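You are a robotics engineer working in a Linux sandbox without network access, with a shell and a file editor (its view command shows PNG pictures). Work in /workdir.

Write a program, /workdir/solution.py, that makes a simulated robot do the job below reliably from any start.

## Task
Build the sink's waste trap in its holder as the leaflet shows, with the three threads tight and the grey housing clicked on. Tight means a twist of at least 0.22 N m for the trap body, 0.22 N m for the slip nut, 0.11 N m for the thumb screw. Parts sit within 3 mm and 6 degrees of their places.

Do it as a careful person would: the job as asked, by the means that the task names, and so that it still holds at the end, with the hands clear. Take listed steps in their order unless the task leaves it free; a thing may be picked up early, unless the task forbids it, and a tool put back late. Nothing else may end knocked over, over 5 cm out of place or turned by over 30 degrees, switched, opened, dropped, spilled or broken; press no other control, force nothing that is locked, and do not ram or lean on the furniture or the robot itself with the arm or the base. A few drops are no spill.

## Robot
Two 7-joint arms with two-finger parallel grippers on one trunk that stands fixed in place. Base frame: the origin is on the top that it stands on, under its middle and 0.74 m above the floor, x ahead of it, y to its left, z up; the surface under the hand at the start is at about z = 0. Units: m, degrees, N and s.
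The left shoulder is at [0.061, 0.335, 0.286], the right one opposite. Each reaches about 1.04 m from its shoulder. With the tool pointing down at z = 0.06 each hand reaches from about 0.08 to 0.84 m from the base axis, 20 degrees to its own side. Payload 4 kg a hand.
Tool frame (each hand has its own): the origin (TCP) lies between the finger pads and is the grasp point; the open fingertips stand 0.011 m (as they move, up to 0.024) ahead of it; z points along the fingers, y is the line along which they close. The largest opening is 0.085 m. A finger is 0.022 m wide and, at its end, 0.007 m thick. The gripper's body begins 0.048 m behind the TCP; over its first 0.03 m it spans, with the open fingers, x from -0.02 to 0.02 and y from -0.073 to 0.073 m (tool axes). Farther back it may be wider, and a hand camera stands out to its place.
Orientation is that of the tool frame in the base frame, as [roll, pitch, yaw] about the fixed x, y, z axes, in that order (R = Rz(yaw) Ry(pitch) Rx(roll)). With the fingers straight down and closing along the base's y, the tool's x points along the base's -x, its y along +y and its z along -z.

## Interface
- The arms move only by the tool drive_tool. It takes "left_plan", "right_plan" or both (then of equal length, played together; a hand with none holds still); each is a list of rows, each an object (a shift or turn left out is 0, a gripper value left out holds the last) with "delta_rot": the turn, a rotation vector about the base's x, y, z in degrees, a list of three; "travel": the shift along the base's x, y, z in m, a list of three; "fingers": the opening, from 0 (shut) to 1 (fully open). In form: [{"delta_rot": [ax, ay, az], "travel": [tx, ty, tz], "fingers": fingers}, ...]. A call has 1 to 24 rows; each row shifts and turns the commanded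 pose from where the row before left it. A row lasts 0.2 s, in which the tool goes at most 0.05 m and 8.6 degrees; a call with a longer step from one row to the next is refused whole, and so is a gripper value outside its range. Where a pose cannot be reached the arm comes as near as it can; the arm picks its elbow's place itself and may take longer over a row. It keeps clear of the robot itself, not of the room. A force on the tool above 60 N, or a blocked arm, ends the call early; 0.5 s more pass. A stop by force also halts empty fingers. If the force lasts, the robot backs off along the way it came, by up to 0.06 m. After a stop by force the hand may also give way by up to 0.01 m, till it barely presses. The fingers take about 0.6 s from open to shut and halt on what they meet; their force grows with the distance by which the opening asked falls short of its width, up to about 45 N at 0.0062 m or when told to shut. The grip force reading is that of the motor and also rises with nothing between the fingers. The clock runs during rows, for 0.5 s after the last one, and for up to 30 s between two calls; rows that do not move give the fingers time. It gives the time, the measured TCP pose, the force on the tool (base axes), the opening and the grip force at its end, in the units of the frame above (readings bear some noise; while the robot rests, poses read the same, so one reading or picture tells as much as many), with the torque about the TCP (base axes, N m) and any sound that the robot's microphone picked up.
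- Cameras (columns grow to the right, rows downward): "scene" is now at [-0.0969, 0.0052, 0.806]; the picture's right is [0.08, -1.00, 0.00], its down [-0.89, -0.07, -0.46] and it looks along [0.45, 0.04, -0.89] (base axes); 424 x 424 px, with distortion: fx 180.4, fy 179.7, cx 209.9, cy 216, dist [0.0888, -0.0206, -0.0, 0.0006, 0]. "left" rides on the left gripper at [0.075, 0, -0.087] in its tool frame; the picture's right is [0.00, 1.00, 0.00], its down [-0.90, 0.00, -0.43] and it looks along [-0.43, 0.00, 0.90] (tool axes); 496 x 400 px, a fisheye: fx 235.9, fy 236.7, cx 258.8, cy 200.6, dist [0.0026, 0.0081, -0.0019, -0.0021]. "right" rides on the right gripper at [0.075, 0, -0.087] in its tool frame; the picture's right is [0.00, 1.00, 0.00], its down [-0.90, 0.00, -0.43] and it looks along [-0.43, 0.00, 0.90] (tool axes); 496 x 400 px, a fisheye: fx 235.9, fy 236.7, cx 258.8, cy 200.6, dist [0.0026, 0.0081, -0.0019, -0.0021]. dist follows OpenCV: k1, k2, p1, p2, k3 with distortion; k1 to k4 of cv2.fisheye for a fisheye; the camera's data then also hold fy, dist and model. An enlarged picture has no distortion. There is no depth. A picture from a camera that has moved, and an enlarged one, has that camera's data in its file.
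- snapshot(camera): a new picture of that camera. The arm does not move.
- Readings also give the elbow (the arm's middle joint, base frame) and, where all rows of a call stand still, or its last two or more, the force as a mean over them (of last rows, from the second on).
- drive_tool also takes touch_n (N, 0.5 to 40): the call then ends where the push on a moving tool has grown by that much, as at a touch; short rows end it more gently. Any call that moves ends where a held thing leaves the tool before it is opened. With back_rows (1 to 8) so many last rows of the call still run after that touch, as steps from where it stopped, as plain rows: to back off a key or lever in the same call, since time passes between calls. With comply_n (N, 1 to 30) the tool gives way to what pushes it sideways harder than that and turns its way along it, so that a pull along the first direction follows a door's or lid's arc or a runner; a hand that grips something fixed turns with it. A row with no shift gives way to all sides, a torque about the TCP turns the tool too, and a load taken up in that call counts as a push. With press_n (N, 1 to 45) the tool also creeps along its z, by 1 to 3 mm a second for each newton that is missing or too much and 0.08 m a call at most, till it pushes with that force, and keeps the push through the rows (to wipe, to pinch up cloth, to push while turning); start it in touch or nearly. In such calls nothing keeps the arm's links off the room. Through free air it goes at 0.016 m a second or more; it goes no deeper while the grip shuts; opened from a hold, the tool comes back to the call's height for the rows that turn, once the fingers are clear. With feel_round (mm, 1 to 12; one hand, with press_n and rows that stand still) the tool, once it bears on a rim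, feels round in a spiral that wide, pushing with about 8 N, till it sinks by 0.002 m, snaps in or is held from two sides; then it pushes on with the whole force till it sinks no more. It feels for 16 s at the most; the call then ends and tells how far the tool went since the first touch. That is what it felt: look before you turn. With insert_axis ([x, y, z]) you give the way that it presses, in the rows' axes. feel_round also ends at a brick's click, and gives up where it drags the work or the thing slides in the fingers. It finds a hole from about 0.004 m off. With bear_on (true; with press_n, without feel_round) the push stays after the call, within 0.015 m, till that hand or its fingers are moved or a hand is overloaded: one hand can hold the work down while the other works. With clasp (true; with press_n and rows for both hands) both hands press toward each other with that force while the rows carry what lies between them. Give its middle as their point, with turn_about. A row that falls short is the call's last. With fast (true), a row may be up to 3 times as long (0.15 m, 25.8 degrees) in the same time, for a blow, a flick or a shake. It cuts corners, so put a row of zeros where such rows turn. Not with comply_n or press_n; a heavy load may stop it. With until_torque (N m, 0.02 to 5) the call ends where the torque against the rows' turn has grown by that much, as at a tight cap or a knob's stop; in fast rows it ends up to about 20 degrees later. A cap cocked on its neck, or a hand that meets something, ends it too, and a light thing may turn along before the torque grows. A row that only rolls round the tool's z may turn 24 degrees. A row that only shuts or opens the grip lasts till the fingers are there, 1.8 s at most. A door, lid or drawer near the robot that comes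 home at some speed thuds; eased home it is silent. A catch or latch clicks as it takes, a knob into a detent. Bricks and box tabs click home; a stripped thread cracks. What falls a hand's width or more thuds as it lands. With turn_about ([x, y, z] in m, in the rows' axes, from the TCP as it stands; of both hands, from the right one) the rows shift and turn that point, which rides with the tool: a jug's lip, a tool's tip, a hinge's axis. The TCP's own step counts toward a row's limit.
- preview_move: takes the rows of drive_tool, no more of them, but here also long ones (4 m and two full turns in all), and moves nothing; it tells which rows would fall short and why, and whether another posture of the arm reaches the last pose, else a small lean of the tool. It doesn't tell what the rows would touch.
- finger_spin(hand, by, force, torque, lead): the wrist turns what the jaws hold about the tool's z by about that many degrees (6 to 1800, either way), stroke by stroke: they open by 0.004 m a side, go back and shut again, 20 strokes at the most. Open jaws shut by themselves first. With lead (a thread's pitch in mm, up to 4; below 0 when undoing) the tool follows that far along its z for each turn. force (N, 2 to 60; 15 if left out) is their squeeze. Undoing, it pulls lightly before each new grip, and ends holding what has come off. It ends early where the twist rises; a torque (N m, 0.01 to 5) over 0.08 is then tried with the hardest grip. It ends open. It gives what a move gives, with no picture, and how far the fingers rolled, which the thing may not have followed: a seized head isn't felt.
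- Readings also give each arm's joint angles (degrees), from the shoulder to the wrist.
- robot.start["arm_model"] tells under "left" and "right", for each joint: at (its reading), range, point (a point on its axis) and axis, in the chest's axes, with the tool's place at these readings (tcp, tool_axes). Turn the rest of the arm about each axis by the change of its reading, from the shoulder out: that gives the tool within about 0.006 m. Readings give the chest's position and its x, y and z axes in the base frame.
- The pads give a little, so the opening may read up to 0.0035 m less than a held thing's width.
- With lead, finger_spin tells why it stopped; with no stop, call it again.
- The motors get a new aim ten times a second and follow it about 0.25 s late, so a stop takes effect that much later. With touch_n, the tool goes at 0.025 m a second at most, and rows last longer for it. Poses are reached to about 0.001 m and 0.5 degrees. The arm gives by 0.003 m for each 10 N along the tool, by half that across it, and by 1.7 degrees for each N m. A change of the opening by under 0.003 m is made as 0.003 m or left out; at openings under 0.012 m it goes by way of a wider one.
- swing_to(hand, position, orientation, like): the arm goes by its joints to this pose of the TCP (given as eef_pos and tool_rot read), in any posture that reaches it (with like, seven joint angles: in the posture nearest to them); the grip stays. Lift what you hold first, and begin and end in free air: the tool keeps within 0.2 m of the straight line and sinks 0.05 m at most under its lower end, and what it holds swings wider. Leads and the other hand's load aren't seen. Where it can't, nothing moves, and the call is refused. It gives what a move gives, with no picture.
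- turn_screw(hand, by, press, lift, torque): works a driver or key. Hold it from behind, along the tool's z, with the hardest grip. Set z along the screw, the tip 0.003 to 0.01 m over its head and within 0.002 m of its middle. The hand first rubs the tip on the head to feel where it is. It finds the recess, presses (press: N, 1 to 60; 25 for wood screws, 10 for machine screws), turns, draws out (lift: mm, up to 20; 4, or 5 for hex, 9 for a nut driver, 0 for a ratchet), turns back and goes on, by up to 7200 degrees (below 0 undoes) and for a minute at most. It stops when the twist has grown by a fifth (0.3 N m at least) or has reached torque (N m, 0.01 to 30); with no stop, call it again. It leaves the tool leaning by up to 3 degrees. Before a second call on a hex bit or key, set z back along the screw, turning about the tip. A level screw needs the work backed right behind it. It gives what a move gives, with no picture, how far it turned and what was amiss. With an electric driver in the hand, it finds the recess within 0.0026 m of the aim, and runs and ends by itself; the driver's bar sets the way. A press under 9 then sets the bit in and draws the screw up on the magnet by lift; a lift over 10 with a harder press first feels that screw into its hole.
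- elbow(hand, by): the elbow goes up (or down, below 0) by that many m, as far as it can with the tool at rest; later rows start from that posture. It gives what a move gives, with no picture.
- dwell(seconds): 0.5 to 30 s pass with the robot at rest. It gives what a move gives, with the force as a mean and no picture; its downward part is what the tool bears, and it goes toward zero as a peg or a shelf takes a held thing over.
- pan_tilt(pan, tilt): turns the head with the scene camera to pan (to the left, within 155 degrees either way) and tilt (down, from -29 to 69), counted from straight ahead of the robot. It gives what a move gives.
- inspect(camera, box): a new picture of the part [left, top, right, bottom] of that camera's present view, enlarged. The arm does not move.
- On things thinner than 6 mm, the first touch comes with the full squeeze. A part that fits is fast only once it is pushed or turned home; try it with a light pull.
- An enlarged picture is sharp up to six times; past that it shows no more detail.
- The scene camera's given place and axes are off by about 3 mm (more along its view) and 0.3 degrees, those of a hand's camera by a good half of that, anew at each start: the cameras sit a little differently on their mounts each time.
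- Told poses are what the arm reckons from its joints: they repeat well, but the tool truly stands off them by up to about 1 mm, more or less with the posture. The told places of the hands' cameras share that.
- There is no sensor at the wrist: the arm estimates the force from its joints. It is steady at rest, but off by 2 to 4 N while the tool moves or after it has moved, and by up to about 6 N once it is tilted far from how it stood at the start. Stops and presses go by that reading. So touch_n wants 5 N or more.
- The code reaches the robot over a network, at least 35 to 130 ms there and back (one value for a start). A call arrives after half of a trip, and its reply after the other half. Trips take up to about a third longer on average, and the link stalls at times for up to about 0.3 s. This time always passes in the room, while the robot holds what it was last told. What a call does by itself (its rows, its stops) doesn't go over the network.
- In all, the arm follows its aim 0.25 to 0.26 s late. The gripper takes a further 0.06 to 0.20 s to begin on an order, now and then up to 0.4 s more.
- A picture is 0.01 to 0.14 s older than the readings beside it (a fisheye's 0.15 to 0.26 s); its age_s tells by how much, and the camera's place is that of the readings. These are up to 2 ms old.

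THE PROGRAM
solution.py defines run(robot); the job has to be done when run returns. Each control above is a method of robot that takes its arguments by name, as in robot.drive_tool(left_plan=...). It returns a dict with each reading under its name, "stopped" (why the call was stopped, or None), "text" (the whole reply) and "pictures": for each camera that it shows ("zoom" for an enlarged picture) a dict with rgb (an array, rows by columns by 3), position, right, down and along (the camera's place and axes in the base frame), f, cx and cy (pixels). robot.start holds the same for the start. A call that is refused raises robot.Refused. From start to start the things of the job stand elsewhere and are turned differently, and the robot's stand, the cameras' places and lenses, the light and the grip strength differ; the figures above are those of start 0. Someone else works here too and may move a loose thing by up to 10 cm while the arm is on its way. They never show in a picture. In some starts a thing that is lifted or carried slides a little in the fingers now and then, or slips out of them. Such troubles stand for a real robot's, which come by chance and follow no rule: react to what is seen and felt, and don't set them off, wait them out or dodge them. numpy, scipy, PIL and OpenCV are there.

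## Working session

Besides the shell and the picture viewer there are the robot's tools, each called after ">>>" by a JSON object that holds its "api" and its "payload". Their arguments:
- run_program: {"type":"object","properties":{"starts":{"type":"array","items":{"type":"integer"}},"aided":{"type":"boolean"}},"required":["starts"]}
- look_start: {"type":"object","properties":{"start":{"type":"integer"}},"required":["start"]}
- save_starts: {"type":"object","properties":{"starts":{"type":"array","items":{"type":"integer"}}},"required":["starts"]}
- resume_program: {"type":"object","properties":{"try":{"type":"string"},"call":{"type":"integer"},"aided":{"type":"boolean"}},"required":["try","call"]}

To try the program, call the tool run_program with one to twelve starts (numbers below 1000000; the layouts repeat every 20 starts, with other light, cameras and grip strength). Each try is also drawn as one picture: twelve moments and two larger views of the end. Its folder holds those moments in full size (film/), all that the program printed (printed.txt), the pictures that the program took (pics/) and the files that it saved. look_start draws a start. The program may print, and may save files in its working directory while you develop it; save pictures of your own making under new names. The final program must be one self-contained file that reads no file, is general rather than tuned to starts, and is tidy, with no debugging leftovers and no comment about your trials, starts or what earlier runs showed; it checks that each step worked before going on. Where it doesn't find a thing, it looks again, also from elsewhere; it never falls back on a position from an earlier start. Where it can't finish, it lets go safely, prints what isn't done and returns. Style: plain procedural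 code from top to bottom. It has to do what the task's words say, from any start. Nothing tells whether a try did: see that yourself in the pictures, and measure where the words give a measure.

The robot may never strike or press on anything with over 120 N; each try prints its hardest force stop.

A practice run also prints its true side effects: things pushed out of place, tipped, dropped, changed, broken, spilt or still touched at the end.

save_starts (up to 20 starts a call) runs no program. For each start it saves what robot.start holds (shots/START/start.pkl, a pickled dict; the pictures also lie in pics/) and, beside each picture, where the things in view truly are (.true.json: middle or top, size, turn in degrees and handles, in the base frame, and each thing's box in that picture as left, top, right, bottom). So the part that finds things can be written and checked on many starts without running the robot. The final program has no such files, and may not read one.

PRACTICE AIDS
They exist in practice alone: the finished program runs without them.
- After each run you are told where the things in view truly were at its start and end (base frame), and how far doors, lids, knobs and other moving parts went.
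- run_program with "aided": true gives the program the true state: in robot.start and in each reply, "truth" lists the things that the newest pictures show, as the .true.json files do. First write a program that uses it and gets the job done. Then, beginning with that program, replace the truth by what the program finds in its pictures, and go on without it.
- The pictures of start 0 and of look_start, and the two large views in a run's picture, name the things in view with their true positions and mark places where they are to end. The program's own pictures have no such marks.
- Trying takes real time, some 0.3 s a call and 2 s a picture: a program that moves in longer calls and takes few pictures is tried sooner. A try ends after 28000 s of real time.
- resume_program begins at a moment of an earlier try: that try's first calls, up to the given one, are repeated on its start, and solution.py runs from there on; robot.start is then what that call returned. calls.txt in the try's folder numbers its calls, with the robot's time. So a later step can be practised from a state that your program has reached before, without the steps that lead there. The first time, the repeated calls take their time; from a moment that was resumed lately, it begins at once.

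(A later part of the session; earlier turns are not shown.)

```bash
cd /workdir/dev; cat p3.py p4.py
```

```text
# ---------------------------------------------------------------- the parts

def polygon_edges(corners):
    corners = np.array(corners, float) * MM
    return list(zip(corners, np.roll(corners, -1, 0)))


OUTLET = frame([0, 0, 0.0375], turn(Y, 90))
SOLIDS = {
    'holder': [solid([(22, 12), (30, 12), (30, 23), (22, 23)], faint=(0, 1, 3)),
               solid([(22, 10), (60, 10), (60, 11), (22, 11)], faint=(0, 1, 2, 3))],
    'block': [solid([(3.5, 20.5), (25, 20.5), (25, 21.5), (3.5, 22)], faint=(0, 1, 2))],
    'cup': [solid([(0, 0), (18, 0), (18, 11.5), (23.5, 11.5), (27, 17), (28.3, 24), (28.4, 45.1), (24.5, 45.3),
                   (24.8, 60.5), (23.7, 62), (22.1, 62), (21.4, 61.1), (21.4, 16.7), (0, 16.7)],
                  faint=(1, 2, 3, 4, 5, 12))],
    'seal': [solid([(25.8, 0), (27.7, 0), (28.55, 1.1), (28.5, 2.8), (27.7, 3.9), (25.8, 3.9), (24.9, 2.8),
                    (25, 0.8)], faint=(0, 1, 4, 5))],
    'tube': [solid([(12.9, 0), (15.9, 0), (15.95, 59.2), (15.2, 60), (13.7, 60), (12.9, 59.2)])],
    'body': [solid([(25.4, 0), (28.2, 0.6), (28.4, 55), (20, 62), (20.2, 81.9), (16.4, 82), (16.4, 58), (25, 52)],
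                   faint=(6, 7)),
             solid([(12.5, 27), (15.5, 27), (15.5, 61), (12.5, 61)], faint=(0, 1), pose=OUTLET)],
    'pipe': [solid([(12.9, 0), (16.05, 0.8), (16.05, 78), (16.05, 95), (15.2, 96), (13.7, 96), (12.9, 95.2)])],
    'washer': [solid([(16.45, 0.7), (20.05, 1), (19.95, 5.2), (19.2, 6.1), (17.2, 6.1), (16.3, 5.2)],
                     faint=(3, 4))],
    'nut': [solid([(20.6, 0.3), (25.1, 1.2), (24.9, 21.7), (23.15, 24.2), (17.2, 24.2), (16.35, 23.2),
                   (16.4, 20.3), (20.4, 20.3)], faint=(7,))],
    'housing': [solid([(16.6, 0), (19.75, 0.3), (19.8, 20.4), (28.9, 34.5), (28.9, 42.4), (23, 42.5), (22.9, 45),
                       (22.1, 46), (20.6, 46), (19.8, 45.1), (19.8, 34), (12.7, 21)], faint=(2, 10, 11)),
                solid([(3.3, 22), (6.95, 22), (6.95, 35.5), (6.2, 36.5), (4.1, 36.5), (3.3, 35.5)],
                      faint=(0, 1))],
    'gasket': [solid([(23.45, 0.6), (29.05, 0.9), (28.95, 3.7), (28.2, 4.6), (24.15, 4.6), (23.3, 3.7)],
                     faint=(3, 4))],
    'strainer': [solid([(3.5, 0), (17.5, 0), (19.5, 9), (29.35, 9), (29.4, 11.3), (28.65, 12.1), (19.2, 12.1),
                        (15, 3), (3.5, 3)], faint=(0, 2))],
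    'screw': [solid([(0, 0), (2, 0), (3, 1.3), (2.9, 16), (6.5, 16.5), (6.4, 26), (10, 27.8), (10.1, 40.1),
                     (9.15, 41), (0, 41)])],
}
STRAIGHT_EDGES = {
    'holder': polygon_edges([about_z(30 + 60 * k) @ [21.4, 0, 23] for k in range(6)]),
    'block': polygon_edges([(-18, -18, 22), (18, -18, 22), (18, 18, 22), (-18, 18, 22)]),
}
# Edges that tell the ends of a lying tube apart: its two upper lugs, or the rim of the pipe's grey band.
LUG = ((16, 22), (20.7, 37), (24, 37), (24, 40.3), (16, 40.3))
END_MARKS = {
    'tube': [edge for yaw in (135, -135) for side in (-1.5, 1.5)
             for edge in polygon_edges([about_z(yaw) @ [r, side, z] for r, z in LUG])],
    'pipe': polygon_edges([about_z(yaw) @ [16.05, 0, 78] for yaw in range(130, 231, 10)])[:-1],
}
FOOTPRINTS = {
    'holder': MM * np.array([(0, 0, 30, 23), (0, 0, 43, 12), (0, 56, 15, 8), (0, -56, 15, 8)]
                            + [(x, y, 17, 12) for x in (-29, 29) for y in (-29, 29)]),
    'block': MM * np.array([(x, y, 11, 22) for x in (-9, 9) for y in (-9, 9)]),
}

ORDER = ('cup', 'seal', 'tube', 'body', 'pipe', 'washer', 'nut', 'housing', 'gasket', 'strainer', 'screw')
RINGS = ('seal', 'washer', 'gasket')

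RAIL = 0.009
SLANTS = {'tube': (87,), 'housing': (75,), 'screw': (90, 75), 'strainer': ()}
YAWS = {'holder': range(-20, 40, 10), 'block': range(-30, 60, 15), 'body': range(0, 360, 20)}

# Tones against the table's (brightness, redness, yellowness), and how far they may stray.
SHADES = {'white': ((0.35, -0.14, -0.22), (0.3, 0.07, 0.1)), 'grey': ((-0.3, -0.18, -0.3), (0.3, 0.08, 0.12)),
          'steel': ((0.2, -0.16, -0.28), (0.5, 0.08, 0.12)), 'black': ((-1.0, -0.06, -0.18), (0.35, 0.1, 0.15)),
          'red': ((-0.45, 0.65, -0.12), (0.35, 0.22, 0.15)), 'blue': ((-0.35, -0.5, -0.76), (0.35, 0.16, 0.22)),
          'brown': ((-0.25, 0.12, 0.03), (0.3, 0.05, 0.08))}
COLOURS = {'holder': 'grey', 'block': 'brown', 'cup': 'white', 'seal': 'black', 'tube': 'grey', 'body': 'white',
           'pipe': 'white', 'washer': 'red', 'nut': 'white', 'housing': 'grey', 'gasket': 'blue',
           'strainer': 'steel', 'screw': 'steel'}
LEAST_SHARE = {'seal': 0.07, 'washer': 0.07, 'gasket': 0.07, 'body': 0.35, 'screw': 0.12, 'pipe': 0.08, 'cup': 0.1}
USUAL_MATCH = {'holder': 0.48, 'block': 0.38, 'cup': 0.5, 'seal': 0.6, 'tube': 0.4, 'body': 0.55, 'pipe': 0.46,
               'washer': 0.5, 'nut': 0.6, 'housing': 0.42, 'gasket': 0.6, 'strainer': 0.6, 'screw': 0.3}

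# Where the fingers take a part, in mm: its diameter there, the height of the fingertips in a grip
# from above, the height of a leaning grip, and the shoulder that such a grip must clear.
GRIPS = {'cup': (56.5, 20, 34, 0), 'tube': (32, 43.5, 53, 42.5), 'body': (40.3, 63.5, 72, 62.5),
         'pipe': (32, 58, 70, 0), 'nut': (50, 4, 13, 0), 'housing': (57.8, 24, 39, 0),
         'strainer': (58.8, 2.5, 10.5, 0), 'screw': (20.2, 26, 35, 0)}


def radius_of(name):
    return SOLIDS[name][0]['corners'][:, 0].max()


def height_of(name):
    return SOLIDS[name][0]['corners'][:, 1].max()


def middle_of(name, pose):
    return apply(pose, height_of(name) / 2 * Z)


def rim_points(name, pose):
    rims = [apply(body['pose'], ring_points(r, z, 24)[0]) for body in SOLIDS[name] for r, z in body['corners']]
    return apply(pose, np.vstack(rims))


def outer_sides(body):
    """The rising sides of a solid's profile, as (radius, bottom, top)."""
    ends = zip(body['corners'], np.roll(body['corners'], -1, 0))
    return [(max(r0, r1), z0, z1) for (r0, z0), (r1, z1) in ends if z1 - z0 > 0.9 * MM]


def solid_balls(body, pose):
    balls = []
    for radius, bottom, top in outer_sides(body):
        size = min(radius, 5 * MM)
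        inset = min(size, (top - bottom) / 2)
        for z in np.linspace(bottom + inset, top - inset, int((top - bottom) / 0.013) + 1):
            rim = ring_points(radius - size, z, int(radius / (2.2 * MM)) + 1)[0]
            balls.append(np.c_[apply(pose @ body['pose'], rim), np.full(len(rim), size)])
    return np.vstack(balls)


def part_balls(name, pose):
    """A part as balls (x, y, z, radius) under its skin."""
    return np.vstack([solid_balls(body, pose) for body in SOLIDS[name]])


def part_posts(name, pose):
    """A part as upright cylinders (x, y, radius, bottom, top)."""
    if name in FOOTPRINTS:
        return np.array([(*apply(pose, [x, y, 0])[:2], radius, 0, top) for x, y, radius, top in FOOTPRINTS[name]])
    posts = []
    for body in SOLIDS[name]:
        place = pose @ body['pose']
        if abs(place[2, 2]) > 0.98:
            for radius, bottom, top in outer_sides(body):
                ends = apply(place, [bottom * Z, top * Z])
                posts.append((*ends.mean(0)[:2], radius, *np.sort(ends[:, 2])))
        else:
            posts += [(x, y, radius, z - radius, z + radius) for x, y, z, radius in solid_balls(body, pose)]
    return np.array(posts)


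# ---------------------------------------------------------------- planning

PARKED = np.array([-75.0, 10, 0, 95, 0, 75, 0])
ROOMY = 0.025
APPROACH = 0.075
SCREW_IN_BLOCK = 0.006


def obstacles(*without):
    parts = [part_posts(name, pose) for name, pose in job['poses'].items() if name not in without]
    return np.vstack([fixed_posts(), job['clutter'], job['rail'], *parts])


def parked_balls(hand):
    return np.vstack([arm_balls(hand, PARKED), placed(forward(hand, PARKED)[2], gripper_balls(0.085)[:3])])


def posture(hand, poses, balls, posts, near=None):
    """The room along these neighbouring tool poses and the joints at the first, in the best posture."""
    best = -1.0, None
    idle = body_balls(other(hand)) if job['steadying'] == other(hand) else parked_balls(other(hand))
    for swivel in (0, 25, -25, 50, -50):
        chain = [solve_arm(hand, poses[0], swivel, near)]
        for pose in poses[1:]:
            chain.append(None if chain[-1] is None else solve_arm(hand, pose, swivel, chain[-1]))
        if chain[-1] is None or np.abs(np.diff(chain, axis=0)).max(initial=0) > 50:
            continue
        room = min(ROOMY, *[arm_gap(hand, joints, balls, posts, idle) for joints in chain])
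        spare = min((JOINT_LIMITS - np.abs(chain)).min(), 15)
        score = room * (1 - abs(swivel) / 150) * (0.5 + spare / 30) if room > 0 else room
        if score > best[0]:
            best = score, chain[0]
        if score > ROOMY * 0.8:
            break
    return best


def way_room(hand, start, end, balls, posts, idle):
    """The least room on a swing from one posture to another; near its ends less is needed."""
    count = int(np.abs(end - start).max() / 4) + 3
    room = ROOMY
    for share in np.linspace(0, 1, count):
        joints = start + share * (end - start)
        ends = placed(forward(hand, joints)[2], balls)
        gap = min(arm_gap(hand, joints, balls, posts, idle), (ends[:, 2] - ends[:, 3]).min())
        room = min(room, gap + max(0, 0.02 - 0.002 * np.abs(end - start).max() * min(share, 1 - share)))
        if room < 0:
            break
    return room


def raised(hand, joints, heights):
    """Postures above this one, with the tool as it is or else pointing down."""
    tool = forward(hand, joints)[2]
    level = aligning(tool[:3, 2], -Z) @ tool[:3, :3]
    out = unit((tool[:3, 3] - shoulder(hand)) * [1, 1, 0])
    for height in heights:
        place = tool[:3, 3] + max(height - tool[2, 3], 0.03) * Z
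        for pose in (frame(place, tool[:3, :3]), frame(place, level), frame(place + 0.08 * out, level)):
            higher = solve_arm(hand, pose, near=joints)
            if higher is not None and np.abs(higher - joints).max() < 70:
                yield higher
                break


def detours(goal):
    """No posture on the way at first, then one with the hand held high, then others like it."""
    high = np.array([0.0, 5, 0, 75, 0, 85, goal[6]])
    yield []
    yield [high]
    for _ in range(16):
        yield [np.clip(high + job['chance'].uniform(-1, 1, 7) * [70, 15, 0, 25, 60, 25, 90], -160, 160)]


def whim():
    """A small random bonus for a choice, which grows with each setback so that another one gets its turn."""
    return job['setbacks'] * 2 * MM * job['chance'].random()


def find_way(hand, goal, balls, posts):
    """Postures that lead to the goal with room to spare, over as low a way as will do."""
    start, idle = joints_of(hand), body_balls(other(hand))[::2]
    heights = (0.14, 0.22, 0.32, 0.42)
    firsts, lasts = [start, *raised(hand, start, heights)], [goal, *raised(hand, goal, heights)]
    rooms, best = {}, (-1.0, None)
    for count, middle in enumerate(detours(goal)):
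        if count > 1 and best[0] > 0.008:
            break
        for i, k in sorted(np.ndindex(len(firsts), len(lasts)), key=lambda pair: (max(pair), sum(pair))):
            way = [start, *[firsts[i]] * (i > 0), *middle, *[lasts[k]] * (k > 0), goal]
            room = ROOMY
            for a, b in zip(way, way[1:]):
                key = a.tobytes(), b.tobytes()
                if key not in rooms:
                    rooms[key] = way_room(hand, a, b, balls, posts, idle)
                room = min(room, rooms[key])
                if room <= best[0]:
                    break
            if room >= 0.02:
                return way[1:]
            best = max(best, (room, way[1:]), key=first)
    if best[0] < 0.003:
        raise Setback('there is no clear way for the arm')
    return best[1]


def swing_along(hand, goal, pose=None):
    """Swings in pieces that are short enough for the tool to follow the way that was checked."""
    start = joints_of(hand)
    places = np.array([forward(hand, joints)[2][:3, 3] for joints in np.linspace(start, goal, 9)])
    bulge = np.linalg.norm(places - np.linspace(places[0], places[-1], 9), axis=1).max()
    if bulge < 0.12 and places[:, 2].min() > places[[0, -1], 2].min() - 0.025 and swing(hand, goal, pose):
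        return
    if np.abs(goal - start).max() > 12:
        swing_along(hand, (start + goal) / 2)
        swing_along(hand, goal, pose)
    elif move(hand, forward(hand, goal)[2] if pose is None else pose):
        raise Setback('the arm was stopped on its way')


def tool_balls(hand):
    """The gripper and what it holds, in the tool's frame."""
    grip = job['load'].get(hand)
    return np.vstack([gripper_balls(width_of(hand))] + ([part_balls(grip['name'], grip['held'])] if grip else []))


def travel(hand, joints, pose=None):
    if joints is not PARKED and not job['steadying']:
        park(other(hand))
    way = find_way(hand, joints, tool_balls(hand), obstacles())
    for stop in way[:-1]:
        swing_along(hand, stop)
    swing_along(hand, joints, pose)
    if joints is not PARKED:
        drive(hand, [{}] * 3)


def park(hand):
    if norm(tool_of(hand)[:3, 3] - forward(hand, PARKED)[2][:3, 3]) > 0.02:
        travel(hand, PARKED)


def attitude_of(pose):
    """Whether a part stands (0), lies (90) or is upside down (180)."""
    return 90 * round(angle_between(pose[:3, 2], Z) / 90)


def opening_for(width):
    return width + (11 * MM if width < 0.01 else 18 * MM)


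def pinch(point, width, axes, beyond=8 * MM):
    """The tool's pose with its fingertips that far beyond a point, but clear of the table."""
    tool = frame(point + (beyond - tip_reach(width)) * axes[:, 2], axes)
    lowest = apply(tool, tip_reach(width) * Z)[2] - 11 * MM * abs(axes[2, 0])
    return shifted(tool, max(0, 2 * MM - lowest) * Z)


def wall_point(name, pose, axes):
    """The underside of a ring's wall on the side of the tool's y."""
    out = unit(axes[:, 1] - (axes[:, 1] @ pose[:3, 2]) * pose[:3, 2])
    return pose[:3, 3] + SOLIDS[name][0]['corners'][:, 0].mean() * out


def high_side(name, pose):
    """The greatest height of a part's lower rim."""
    return pose[2, 3] + radius_of(name) * norm(pose[:2, 2])


def grips_on(name, pose, pitch):
    """The grips on a part with the tool leaning by pitch, as (tool pose, width)."""
    if name in RINGS:
        wall = np.ptp(SOLIDS[name][0]['corners'][:, 0])
        for axes in (downward(yaw, pitch) for yaw in range(0, 360, 15)):
            tips = wall_point(name, pose, axes) + (8 * MM * abs(axes[2, 0]) - 0.7 * MM) * Z
            if wall_point(name, pose, axes)[2] > high_side(name, pose) - 1.5 * MM:
                yield frame(tips - tip_reach(wall) * axes[:, 2], axes), wall
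        return
    width, deep, height, ledge = np.array(GRIPS[name]) * MM
    axis, lying = pose[:3, 2], attitude_of(pose) == 90
    for yaw in heading(axis) + np.array([0, 180]) if lying else range(0, 360, 15):
        axes = downward(yaw, pitch)
        along = axis @ axes
        if abs(along[1]) > 0.1:
            continue
        if along[2] < -0.99:
            yield pinch(apply(pose, deep * Z), width, axes, 0), width
        elif along[2] < 0.25 or not lying:
            clear = ledge + 11 * MM * abs(along[0]) + 8 * MM * max(0, -along[2])
            yield pinch(apply(pose, max(height, clear) * Z), width, axes), width
        if lying and abs(pitch) <= 25 and name == 'body':
            yield pinch(apply(pose @ OUTLET, 0.049 * Z), 0.031, downward(yaw + 90, pitch)), 0.031
            if along[2] > -0.05:
                yield pinch(apply(pose, 0.006 * Z), 0.057, axes), 0.057
        elif lying and abs(pitch) <= 25 and height_of(name) < 0.065:
            yield pinch(middle_of(name, pose), height_of(name), downward(yaw + 90, pitch)), height_of(name)


def backed(tool, by=APPROACH):
    """The pose from which the hand comes in: back along the fingers, and mostly up."""
    return shifted(tool, by * unit(Z - tool[:3, 2]))


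def over_rail(tool):
    """Whether a ring is pinched where the rail backs it, so that it cannot be squeezed out downward."""
    return bool((np.linalg.norm(job['rail'][:, :2] - tool[:2, 3], axis=1) < 9 * MM).any())


def grip_options(name, pose, pitches, posts, hands=HANDS, wanted=lambda held: True):
    """The grips that can be reached, the best first; pitches are listed from the most welcome on."""
    if name in RINGS:
        posts = posts[posts[:, 4] > high_side(name, pose) + 2 * MM]
    options = []
    for rank, pitch in enumerate(pitches):
        for tool, width in [*grips_on(name, pose, pitch), *(grips_on(name, pose, -pitch) if pitch else ())]:
            balls, held = gripper_balls(opening_for(width)), inverse(tool) @ pose
            way_in = [backed(tool), backed(tool, APPROACH / 2), tool]
            lifted = np.vstack([part_balls(name, way @ held) for way in way_in[:2]])
            if not wanted(held) or min(gap_to_posts(placed(tool, balls), posts), gap_to_posts(lifted, fixed_posts())) < 0:
                continue
            for hand in hands:
                room, joints = posture(hand, way_in, balls, posts, joints_of(hand))
                stretch = norm((pose[:3, 3] - shoulder(hand))[:2])
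                if room > 1.5 * MM:
                    merit = min(room, 0.018) + 0.1 * room + 0.008 * (name in RINGS and over_rail(tool)) + whim()
                    merit -= 0.005 * rank + 0.01 * abs(stretch - 0.35) + 1e-5 * abs(joints[6] - 90)
                    options.append({'name': name, 'hand': hand, 'held': held, 'width': width, 'joints': joints,
                                    'room': room, 'merit': merit})
        if any(option['room'] > 0.015 for option in options):
            break
    return sorted(options, key=lambda option: -option['merit'])


def lean_of(held):
    """The angle between a held part's axis and the way back along the tool."""
    return angle_between(held[:3, 2], -Z)


def direct_grips(name, pose, posts, hands=HANDS):
    """The grips with which a part can go into the trap."""
    return [] if attitude_of(pose) else grip_options(name, pose, (0, 15), posts, hands)


def righting_grips(name, pose, posts):
    """The grips with which a part can be stood upright."""
    pitches = (45, 35, 25, 55) if attitude_of(pose) else (0, 15, 30, 45, 60)
    return grip_options(name, pose, pitches, posts, wanted=lambda held: lean_of(held) < 70)


def shifting_grips(name, pose, posts):
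    """The grips with which a part can only be laid down elsewhere."""
    pitches = {0: (), 90: (0, 12, 25), 180: (45, 55)}[attitude_of(pose)]
    return grip_options(name, pose, pitches, posts)


def site_posts():
    """The room that the finished trap needs, with the circle that its outlet sweeps."""
    x, y, _ = job['poses']['holder'][:3, 3]
    return np.array([(x, y, 0.03, 0, 0.225), (x, y, 0.066, 0.082, 0.122)])


def free_spots(near, posts):
    """Places in front of the robot where a part could be put down, the best first."""
    spots = np.array([(x, y, 0.0) for x in np.arange(0.17, 0.5, 0.02) for y in np.arange(-0.35, 0.56, 0.02)])
    posts = posts[posts[:, 0] < 0.62]
    room = (np.hypot(spots[:, :1] - posts[:, 0], spots[:, 1:2] - posts[:, 1]) - posts[:, 2]).min(1)
    merit = np.minimum(room, 0.09) - 0.05 * np.linalg.norm(spots - near, axis=1) + [3 * whim() for _ in spots]
    chosen = []
    for k in np.argsort(-merit):
        if room[k] > 0.04 and all(norm(spots[k] - spot) > 0.07 for spot in chosen):
            chosen.append(spots[k])
    return chosen[:8]


def put_down_option(grip, targets, posts, rise=0.04, enough=0.8 * ROOMY):
    """The roomiest of these poses for a part that is held this way, as (room, pose, joints above it)."""
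    hand, opened = grip['hand'], gripper_balls(opening_for(grip['width']))
    balls = np.vstack([opened, part_balls(grip['name'], grip['held'])])
    best = -1.0, None, None
    for target in targets:
        tool = target @ inverse(grip['held'])
        if tool[2, 2] > -0.3 or gap_to_posts(placed(tool, balls), posts) <= best[0]:
            continue
        room, joints = posture(hand, [shifted(tool, rise * Z), tool], balls, posts, joints_of(hand))
        room = min(room, posture(hand, [tool, backed(tool)], opened, posts)[0])
        if room > best[0]:
            best = room, target, joints
        if room > enough:
            break
    return best


def on_table(name, axes, spot):
    """The pose in which a part that is turned this way touches the table at a spot."""
    pose = frame(spot - height_of(name) / 2 * axes[:, 2], axes)
    return shifted(pose, -rim_points(name, pose)[:, 2].min() * Z)


def plan_put_down(grip, near):
    """Where a held part can be put: upright if the grip allows, the screw in its block, or else as it goes."""
    name, lean, back = grip['name'], lean_of(grip['held']), unit(-grip['held'][2, :3] * [1, 1, 0])
    attitude = 0 if lean < 74 else 90 if lean < 115 else 75 if lean < 155 else 180
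    turned = [about_z(yaw) @ turn(np.cross(back, Z), attitude) for yaw in range(0, 360, 30)]
    if name == 'screw' and attitude == 0:
        hole = job['poses']['block'][:3, 3] + SCREW_IN_BLOCK * Z
        return put_down_option(grip, [frame(hole, a) for a in turned], obstacles(name, 'block'), 0.05)
    posts = np.vstack([obstacles(name), site_posts()])
    targets = (on_table(name, axes, spot) for spot in free_spots(near, posts) for axes in turned)
    if attitude == 90:
        targets = (target for target in targets if easy_to_right(name, target, posts))
    return put_down_option(grip, targets, posts)


def easy_to_right(name, pose, posts):
    grips = [grip for grip in righting_grips(name, pose, posts) if grip['room'] > 0.012]
    return any(plan_put_down(grip, pose[:3, 3])[0] > 0.01 for grip in from_both_sides(grips, 1))


def from_both_sides(grips, count):
    """The best grips with the camera toward the part's top, and the best with it toward its foot."""
    sides = [[grip for grip in grips if (grip['held'][0, 2] > 0) == side][:count] for side in (True, False)]
    return sorted(sum(sides, []), key=lambda grip: -grip['merit'])


def plan_regrip(name, posts):
    """The grip by which a part is best brought nearer to standing free; None if there is none."""
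    pose, best = job['poses'][name], (2 * MM, None)
    for grips in (righting_grips, shifting_grips):
        for grip in from_both_sides(grips(name, pose, posts), 4):
            if grip['room'] > best[0] + 3 * MM * bool(best[1]):
                room = min(grip['room'], plan_put_down(grip, pose[:3, 3])[0])
                best = max(best, (room, dict(grip, room=room)), key=first)
        if best[0] > 6 * MM:
            break
    return best[1]


def ease_of(name, posts):
    """The room that the best way of taking a part has among these obstacles."""
    grips = direct_grips(name, job['poses'][name], posts)[:1] or [plan_regrip(name, posts)]
    return grips[0]['room'] if grips[0] else 0.0


def shut_in(name):
    """Whether the growing trap would hit a loose part or keep the hands from it."""
    pose, earlier = job['poses'][name], ORDER[:ORDER.index(name) + 1]
    if name in RINGS or norm((pose[:3, 3] - job['poses']['holder'][:3, 3])[:2]) > 0.22:
        return False
    if gap_to_posts(part_balls(name, pose), site_posts()) < 6 * MM:
        return True
    later = ease_of(name, np.vstack([obstacles(*earlier), site_posts()]))
    return later < 6 * MM and ease_of(name, obstacles(name)) > later + MM
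```

```bash
cd /workdir/dev; cat p5.py
```

```text
# ---------------------------------------------------------------- finding things

CELL = 1.25 * MM
TALLEST = 0.15
LOOKOUTS = ((0.14, 0.55), (0.2, 0.02), (0.36, 0.28), (0.38, -0.12), (0.2, -0.3), (0.06, 0.17), (0.06, -0.17),
            (0.45, 0.55), (0.45, -0.45), (0.12, -0.58), (0.58, 0.1))


def top_view(views, low, high, cell=CELL):
    """Pictures from one place, redrawn as a camera there would see the table if it looked straight down."""
    eye = views[-1]['pose'][:3, 3]
    xs, ys = np.arange(high[0], low[0], -cell), np.arange(high[1], low[1], -cell)
    table = np.dstack([*np.meshgrid(xs, ys, indexing='ij'), np.zeros((len(xs), len(ys)))])
    total, weight = np.zeros(table.shape, np.float32), np.zeros(table.shape[:2], np.float32)
    for view in views:
        pixels = project(view, table).astype(np.float32)
        inset = np.minimum(pixels, np.array(view['rgb'].shape[1::-1]) - 1 - pixels).min(2)
        share = np.clip(inset, 0, 20) * (view['f'][0] / 500) ** 4
        total += cv2.remap(view['rgb'], pixels, None, cv2.INTER_CUBIC) * share[..., None]
        weight += share
    return {'pose': frame(eye, np.c_[-Y, -X, -Z]), 'f': np.full(2, eye[2] / cell), 'model': None, 'dist': None,
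            'middle': (high - eye[:2])[::-1] / cell, 'rgb': np.clip(total / (weight[..., None] + 1e-9), 0, 255),
            'shown': weight > 0, 'sharp': weight > 5, 'table': table, 'cell': cell, 'boxes': ()}


def tones(rgb):
    """Brightness, redness and yellowness, all as logarithms."""
    r, g, b = np.moveaxis(np.log(rgb + 6), -1, 0)
    return np.stack([(r + g + b) / 3, r - g, g - b], -1)


def against_table(view):
    """The view's tones less those of the bare table, which are fitted as a smooth surface."""
    tone = tones(cv2.GaussianBlur(view['rgb'], (0, 0), 0.8))
    coarse, shown = tone[::8, ::8], view['shown'][::8, ::8]
    x, y, _ = np.moveaxis(view['table'][::8, ::8], -1, 0)
    wood = shown & (coarse[..., 1] > 0.03) & (coarse[..., 2] > 0.12) & (x > 0) & (x < 0.42)
    table = usual = np.median(coarse[wood], 0)
    x, y = x - x[wood].mean(), y - y[wood].mean()
    terms = np.dstack([x ** 0, x, y, x * x, x * y, y * y]).reshape(-1, 6)
    for _ in range(4):
        miss = (coarse - table) / (0.3, 0.05, 0.08)
        weighted = terms.T * (np.exp(-(miss ** 2).sum(2)) * shown).ravel()
        normal = weighted @ terms + np.diag([0, 1, 1, 3, 3, 3]) * 3
        table = usual + (terms @ np.linalg.solve(normal, weighted @ (coarse - usual).reshape(-1, 3))).reshape(coarse.shape)
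    return tone - cv2.resize(table.astype(np.float32), tone.shape[1::-1])


def disc(view, radius):
    return cv2.getStructuringElement(cv2.MORPH_ELLIPSE, (2 * round(radius / view['cell']) + 1,) * 2)


def shadow_of(view, balls):
    """The part of a top view that these balls cover."""
    cover = np.zeros(view['shown'].shape, np.uint8)
    balls = balls[view['pose'][2, 3] - balls[:, 2] > 2.5 * balls[:, 3]]
    for ball, pixel in zip(balls, project(view, balls[:, :3])):
        radius = ball[3] / MM * pixels_per_mm(view, ball[:3]) * 1.15
        cv2.circle(cover, pixel.round().astype(int).tolist(), int(radius) + 1, 1, -1)
    return cover.astype(bool)


def post_balls(posts):
    return np.vstack([np.zeros((0, 4))] + [rod((x, y, bottom), (x, y, top), radius) for x, y, radius, bottom, top in posts])


def read_table(view):
    """Adds to a top view where it shows the robot, and where anything else than the bare table."""
    view['tones'] = against_table(view)
    bright, red, yellow = np.moveaxis(view['tones'], -1, 0)
    hue = np.hypot(red / 0.085, (yellow - 0.15 * np.minimum(bright, 0)) / 0.13)
    view['oddness'] = np.max([hue, bright / -0.7, bright / 0.45], 0) * view['shown']
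    things = view['oddness'] > 1
    view['things'] = things.astype(np.float32)
    robot = [body_balls(hand) for hand in HANDS] + [post_balls(fixed_posts()[fixed_posts()[:, 4] < 0.35])]
    view['robot'] = shadow_of(view, np.vstack(robot))
    view['shore'] = cv2.distanceTransform((things | ~view['shown']).astype(np.uint8), cv2.DIST_L2, 3)
    return view


def likeness(view, shade):
    """For each pixel, how near its colour is to this shade."""
    if shade not in view:
        middle, spread = np.array(SHADES[shade], np.float32)
        near = np.exp(-0.5 * (((view['tones'] - middle) / spread) ** 2).sum(2))
        view[shade] = cv2.dilate(near * view.get('shown', True), np.ones((2, 2)))
    return view[shade]


def skin_points(view, name, pose):
    """Points spread evenly over what the view shows of the part's main solid."""
    corners, eye = SOLIDS[name][0]['corners'], view['pose'][:3, 3]
    points, areas = [], []
    for a, b in zip(corners, np.roll(corners, -1, 0)):
        out = unit(np.array([b[1] - a[1], a[0] - b[0]]))
        for radius, height in line_points(a, b, 0.012)[0] + 0.3 * MM * out:
            ring = ring_points(radius, height, 16)[0]
            normals = (unit(ring * [1, 1, 0]) * out[0] + out[1] * Z) @ pose[:3, :3].T
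            facing = (normals * unit(eye - apply(pose, ring))).sum(1) * (normals[:, 2] > -0.1)
            points.append(ring)
            areas.append(np.maximum(facing, 0) * (1.3 + normals[:, 2]) * radius * min(norm(b - a), 0.012))
    points, areas = np.vstack(points), np.concatenate(areas)
    areas = np.cumsum(areas * unhidden(apply(pose, points), eye, [(name, pose)], ()))
    return points[np.searchsorted(areas, (np.arange(32) + 0.5) / 32 * areas[-1])]


def attitudes(name):
    """The poses in which a part may rest over the origin: as it is laid out, or else any way."""
    handled = name in job['handled']
    if name in RINGS:
        leaning = [on_table(name, turn(about_z(yaw)[:, 1], 22), 0) for yaw in range(0, 360, 45)]
        return [frame(RAIL * Z)] + [frame(), *leaning] * handled
    standing = [frame(axes=about_z(yaw)) for yaw in YAWS.get(name, [0])]
    if name in FOOTPRINTS or not (handled or name in ('body', 'screw')):
        return standing
    lying = [on_table(name, about_y(slant) @ about_z(roll), 0) for roll in ((79, -79) if name == 'body' else (0,))
             for slant in SLANTS.get(name, (90,))[:1 + handled]]
    lying = [frame(axes=about_z(yaw)) @ pose for yaw in range(0, 360, 15) for pose in lying]
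    inverted = [pose @ on_table(name, about_y(180), 0) for pose in standing if name not in END_MARKS]
    return lying + handled * (inverted + standing * (name != 'screw'))


def resting_freedoms(name, pose):
    if abs(pose[2, 2]) > 0.9 or name in RINGS:
        return slides(X, Y) + (tilts(Z) if name in YAWS else [])
    return slides(X, Y) + (tilts(Z, pose[:3, 2]) if name == 'body' else tilts(Z))


def colour_match(view, name, pose, shifts):
    pixels = project(view, apply(pose, skin_points(view, name, pose)) + shifts[:, None])
    colour = sample(likeness(view, COLOURS[name]), pixels).mean(1)
    if name == 'holder':
        pixels = project(view, apply(pose, ring_points(0.039, 0.012, 24)[0]) + shifts[:, None])
        colour *= np.minimum(3 * sample(likeness(view, 'brown'), pixels).mean(1), 1)
    return colour


def outline(view, name, pose):
    """The convex outline of the part in a view, in pixels."""
    return cv2.convexHull(project(view, rim_points(name, pose)).astype(np.float32))[:, 0]


def share_around(view, mask, name, pose, shifts):
    """How much of the picture just around the part lies in a mask."""
    corners, middle = outline(view, name, pose), middle_of(name, pose)
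    ends = np.roll(corners, -1, 0)
    lengths = np.cumsum(np.linalg.norm(ends - corners, axis=1))
    marks = (np.arange(24) + 0.5) / 24 * lengths[-1]
    k = np.searchsorted(lengths, marks)
    along = unit(ends - corners)[k]
    halo = ends[k] - along * (lengths[k] - marks)[:, None]
    halo += np.c_[along[:, 1], -along[:, 0]] * 6 * pixels_per_mm(view, middle * [1, 1, 0])
    moves = project(view, middle + shifts) - project(view, middle)
    return sample(mask, halo + moves[:, None]).mean(1)


def match(view, name, pose, shifts, blur):
    """How well colour, edges and surroundings fit the part at each of these shifts."""
    crowded = share_around(view, view['things'], name, pose, shifts)
    scores = np.sqrt(colour_match(view, name, pose, shifts)) * (1 - 0.7 * crowded)
    best = np.argsort(-scores)[:400]
    edges = np.zeros(len(shifts))
    edges[best] = edge_match(view, name, pose, shifts[best], blur, spacing=4 * MM)
    return scores * edges


def judged(view, name, pose):
    """A pose near this one that matches the top view best, as (score, name, pose)."""
    pose = refine([view], name, pose, resting_freedoms(name, pose), slack=3.0)[1]
    if name == 'holder':
        pose = frame(pose[:3, 3], about_z(wrap(heading(pose[:3, 0]), 60)))
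    return match(view, name, pose, np.zeros((1, 3)), 1.0)[0] / USUAL_MATCH[name], name, pose


def covered(view, margin):
    """The part of a top view that the known things cover."""
    cover = np.zeros(view['shown'].shape, np.uint8)
    for name, pose in job['poses'].items():
        if name in FOOTPRINTS:
            cover |= shadow_of(view, post_balls(part_posts(name, pose)))
        else:
            cv2.fillConvexPoly(cover, outline(view, name, pose).round().astype(np.int32), 1)
    return cv2.dilate(cover, disc(view, margin)).astype(bool)


def sightings(view, name, anywhere=False):
    """The places where the top view may show the part, as (score, name, pose); anywhere, also on other things."""
    size = 2 * round(radius_of(name) / view['cell']) + 1
    known = covered(view, 3 * MM) & (not anywhere)
    share = cv2.blur(likeness(view, COLOURS[name]) * ~known, (size, size))
    hidden = cv2.erode(view['robot'].astype(np.uint8), disc(view, 0.025)) | known | ~view['sharp']
    likely = (share > LEAST_SHARE.get(name, 0.17)) & (view['shore'] * view['cell'] < 0.04) & (hidden == 0)
    step = 2 if name == 'screw' else 3
    spots = view['table'][::step, ::step].reshape(-1, 3)
    pixels = project(view, spots + min(height_of(name) / 2, 0.028) * Z)
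    spots = spots[(sample(likely.astype(np.float32), pixels) > 0.5) & in_picture(view, pixels) & (spots[:, 0] < 0.68)]
    taken = [(*place[:2], 0.015) for doubted, place in job['doubts'] if doubted == name]
    for x, y, radius in taken + list(job['bystanders'][:, :3]) * (name in job['last_seen']):
        spots = spots[np.hypot(spots[:, 0] - x, spots[:, 1] - y) > radius]
    patches = np.unique((spots / 0.2).round(), axis=0, return_inverse=True)[1].ravel()
    rough = []
    for patch in np.unique(patches):
        middle = spots[patches == patch].mean(0)
        for attitude in attitudes(name):
            pose, shifts = shifted(attitude, middle), spots[patches == patch] - middle
            scores = match(view, name, pose, shifts, 1.7)
            rough += [(scores[k], shifted(pose, shifts[k])) for k in np.argsort(-scores)[:40:3]]
    chosen = []
    for _, pose in sorted(rough, key=first, reverse=True):
        if len(chosen) < 6 and all(norm((pose - p)[:3] * [0.02, 0.02, 0.02, 1]) > 0.012 for p in chosen):
            chosen.append(pose)
    return [judged(view, name, pose) for pose in chosen]


def identify(view):
    """Looks in a top view for everything whose place is not known; the surest finds come first."""
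    for least, later in ((0.8, ['tube', 'screw']), (0.56, ['tube', 'screw']), (0.56, [])):
        found = [option for name in missing() if name not in later for option in sightings(view, name)]
        for score, name, pose in sorted(found, key=first, reverse=True):
            if score > least and name in missing() and thing_of_its_own(view, name, pose, score):
                job['poses'][name] = pose
                job['unproven'].add(name)


def thing_of_its_own(view, name, pose, score):
    """Whether a find is more than a known thing seen again; a sure one may stand in front of another."""
    known = np.vstack([fixed_posts(), *[part_posts(*thing) for thing in job['poses'].items()]])
    in_front = score > 0.7 and gap_to_posts(part_balls(name, pose), known) > 0
    return share_under(view, covered(view, MM), name, pose) < (0.65 if in_front else 0.4)


def share_under(view, mask, name, pose):
    return sample(mask.astype(np.float32), project(view, apply(pose, skin_points(view, name, pose)))).mean()


def missing():
    return [name for name in USUAL_MATCH if name not in job['poses'] and name not in held_names()]


def rail_posts():
    """The thin rest of the rings, which lies along the line through them."""
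    places = [job['poses'][name][:3, 3] for name in RINGS if name in job['poses'] and name not in job['handled']]
    if len(places) == 3:
        along = unit(places[2] - places[0])
        line = np.linspace(places[0] - 0.027 * along, places[2] + 0.027 * along, 22)
        job['rail'] = np.array([(x, y, 0.011, 0, RAIL) for x, y, _ in line])
    return job['rail']


def strange_things(view):
    """Where a top view shows any thing, and where one that is neither known nor a mere shadow."""
    things = cv2.morphologyEx(view['things'], cv2.MORPH_OPEN, disc(view, 2.5 * MM))
    things = cv2.morphologyEx(things, cv2.MORPH_CLOSE, disc(view, 6 * MM)).astype(np.uint8)
    _, holes, sizes, _ = cv2.connectedComponentsWithStats(1 - things)
    things |= (sizes[:, cv2.CC_STAT_AREA] * view['cell'] ** 2 < 0.004)[holes]
    view['known'] = view.get('known', view['robot']) | covered(view, 6 * MM) | shadow_of(view, post_balls(rail_posts()))
    patches = ndimage.label(cv2.morphologyEx(things * ~view['known'], cv2.MORPH_OPEN, disc(view, 5 * MM)))[0]
    plain = cv2.erode((view['oddness'] > 1.45).astype(np.uint8), disc(view, 2.5 * MM))
    return things, np.isin(patches, np.setdiff1d(patches[plain > 0], 0)).astype(np.uint8)


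def clutter_in(view):
    """Whatever else is on the table, as posts that are as tall as the picture allows.

    A large white sheet is a leaflet on its stand, which slopes away from its near edge.
    """
    things, strange = strange_things(view)
    large = cv2.morphologyEx(strange * (likeness(view, 'blue') < 0.1), cv2.MORPH_OPEN, disc(view, 0.05))
    leaflet = cv2.dilate(large, disc(view, 0.025)) > 0
    x = view['table'][..., 0]
    near_edge = np.maximum.accumulate(np.where(strange, -1, x)[::-1], 0)[::-1]
    tallest = np.where(leaflet, 0.005 + 1.6 * (x - near_edge), TALLEST)
    room = (cv2.dilate(things, disc(view, 4 * MM)) | ~view['shown']).astype(np.float32)
    inland = cv2.distanceTransform(strange, cv2.DIST_L2, 3) * view['cell']
    posts = []
    for step, zone in ((7, inland < 0.04), (28, inland > 0.03)):
        cells = (strange * zone * (x > 0) * (x < 0.75))[::step, ::step] > 0
        feet, heights = view['table'][::step, ::step][cells], np.arange(0.006, 0.28, 0.006)
        filled = sample(room, project(view, feet[:, None] + heights[:, None] * Z)) > 0.5
        tops = np.minimum(0.006 + 0.006 * np.cumprod(filled, axis=1).sum(1), tallest[::step, ::step][cells])
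        size = np.full(len(feet), 0.75 * step * view['cell'])
        posts.append(np.c_[feet[:, :2], size, 0 * size, tops])
    return np.vstack(posts)


def held_names():
    return [grip['name'] for grip in job['load'].values()]


def recheck(view):
    """Forgets the loose things that a top view shows to have left their places."""
    for name, pose in list(job['poses'].items()):
        if name != 'holder' and not in_trap(name):
            del job['poses'][name]
            hidden = share_under(view, covered(view, MM) | view['robot'] | ~view['sharp'], name, pose) > 0.3
            if hidden or judged(view, name, pose)[0] > 0.5:
                job['poses'][name] = pose
            else:
                job['last_seen'][name] = pose[:3, 3]


def survey():
    """Looks the whole table over with the head camera."""
    for hand in HANDS:
        park(hand)
    act('pan_tilt', pan=0, tilt=63)
    wide = snapshot('scene')
    job['head_axes'] = wide['told'][:3, :3]
    tiles = [enlarge('scene', [(x + a, y + b, 0) for a in (-0.21, 0.21) for b in (-0.2, 0.2)], wide)
             for x in (0.1, 0.48) for y in (-0.46, -0.1, 0.26, 0.6)]
    view = job['overview'] = read_table(top_view([wide, *tiles], np.array([-0.15, -0.85]), np.array([0.85, 0.9])))
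    recheck(view)
    identify(view)
    job['clutter'] = clutter_in(view)
    return view


def visit(hands, tools):
    """Takes an empty hand to the first of these tool poses that has room; gives that hand, or None."""
    for tool in tools:
        for hand in hands:
            room, joints = posture(hand, [tool], tool_balls(hand), obstacles(), joints_of(hand))
            if room > 0.01 and hand not in job['load']:
                travel(hand, joints, tool)
                return hand
    return None


def look_from_above(spot, heights, back=0.0):
    """Takes a hand's camera over a spot of the table, or that far back from it; gives that hand, or None."""
    tools = [frame([*spot[:2], height] - downward(yaw) @ (CAMERA_MOUNT - back * X), downward(yaw))
             for height in heights for yaw in (0, 45, -45, 90, -90, 135, -135, 180)]
    return visit(sorted(HANDS, key=lambda h: norm((shoulder(h) - spot)[:2])), tools)


def look_down(spot):
    """Looks at a piece of the table with a hand camera, for what the head cannot see; gives the view, if any."""
    spot = np.array([*spot[:2], 0])
    hand = look_from_above(spot, (0.42,))
    if not hand:
        return None
    views = [snapshot(hand), enlarge(hand, [spot + (a, b, 0) for a in (-0.2, 0.2) for b in (-0.2, 0.2)])]
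    view = read_table(top_view(views, spot[:2] - 0.33, spot[:2] + 0.33))
    view['sharp'] &= np.abs(view['table'] - spot).max(2) < 0.23
    identify(view)
    job['clutter'] = clutter_in(job['overview'])
    return view
```

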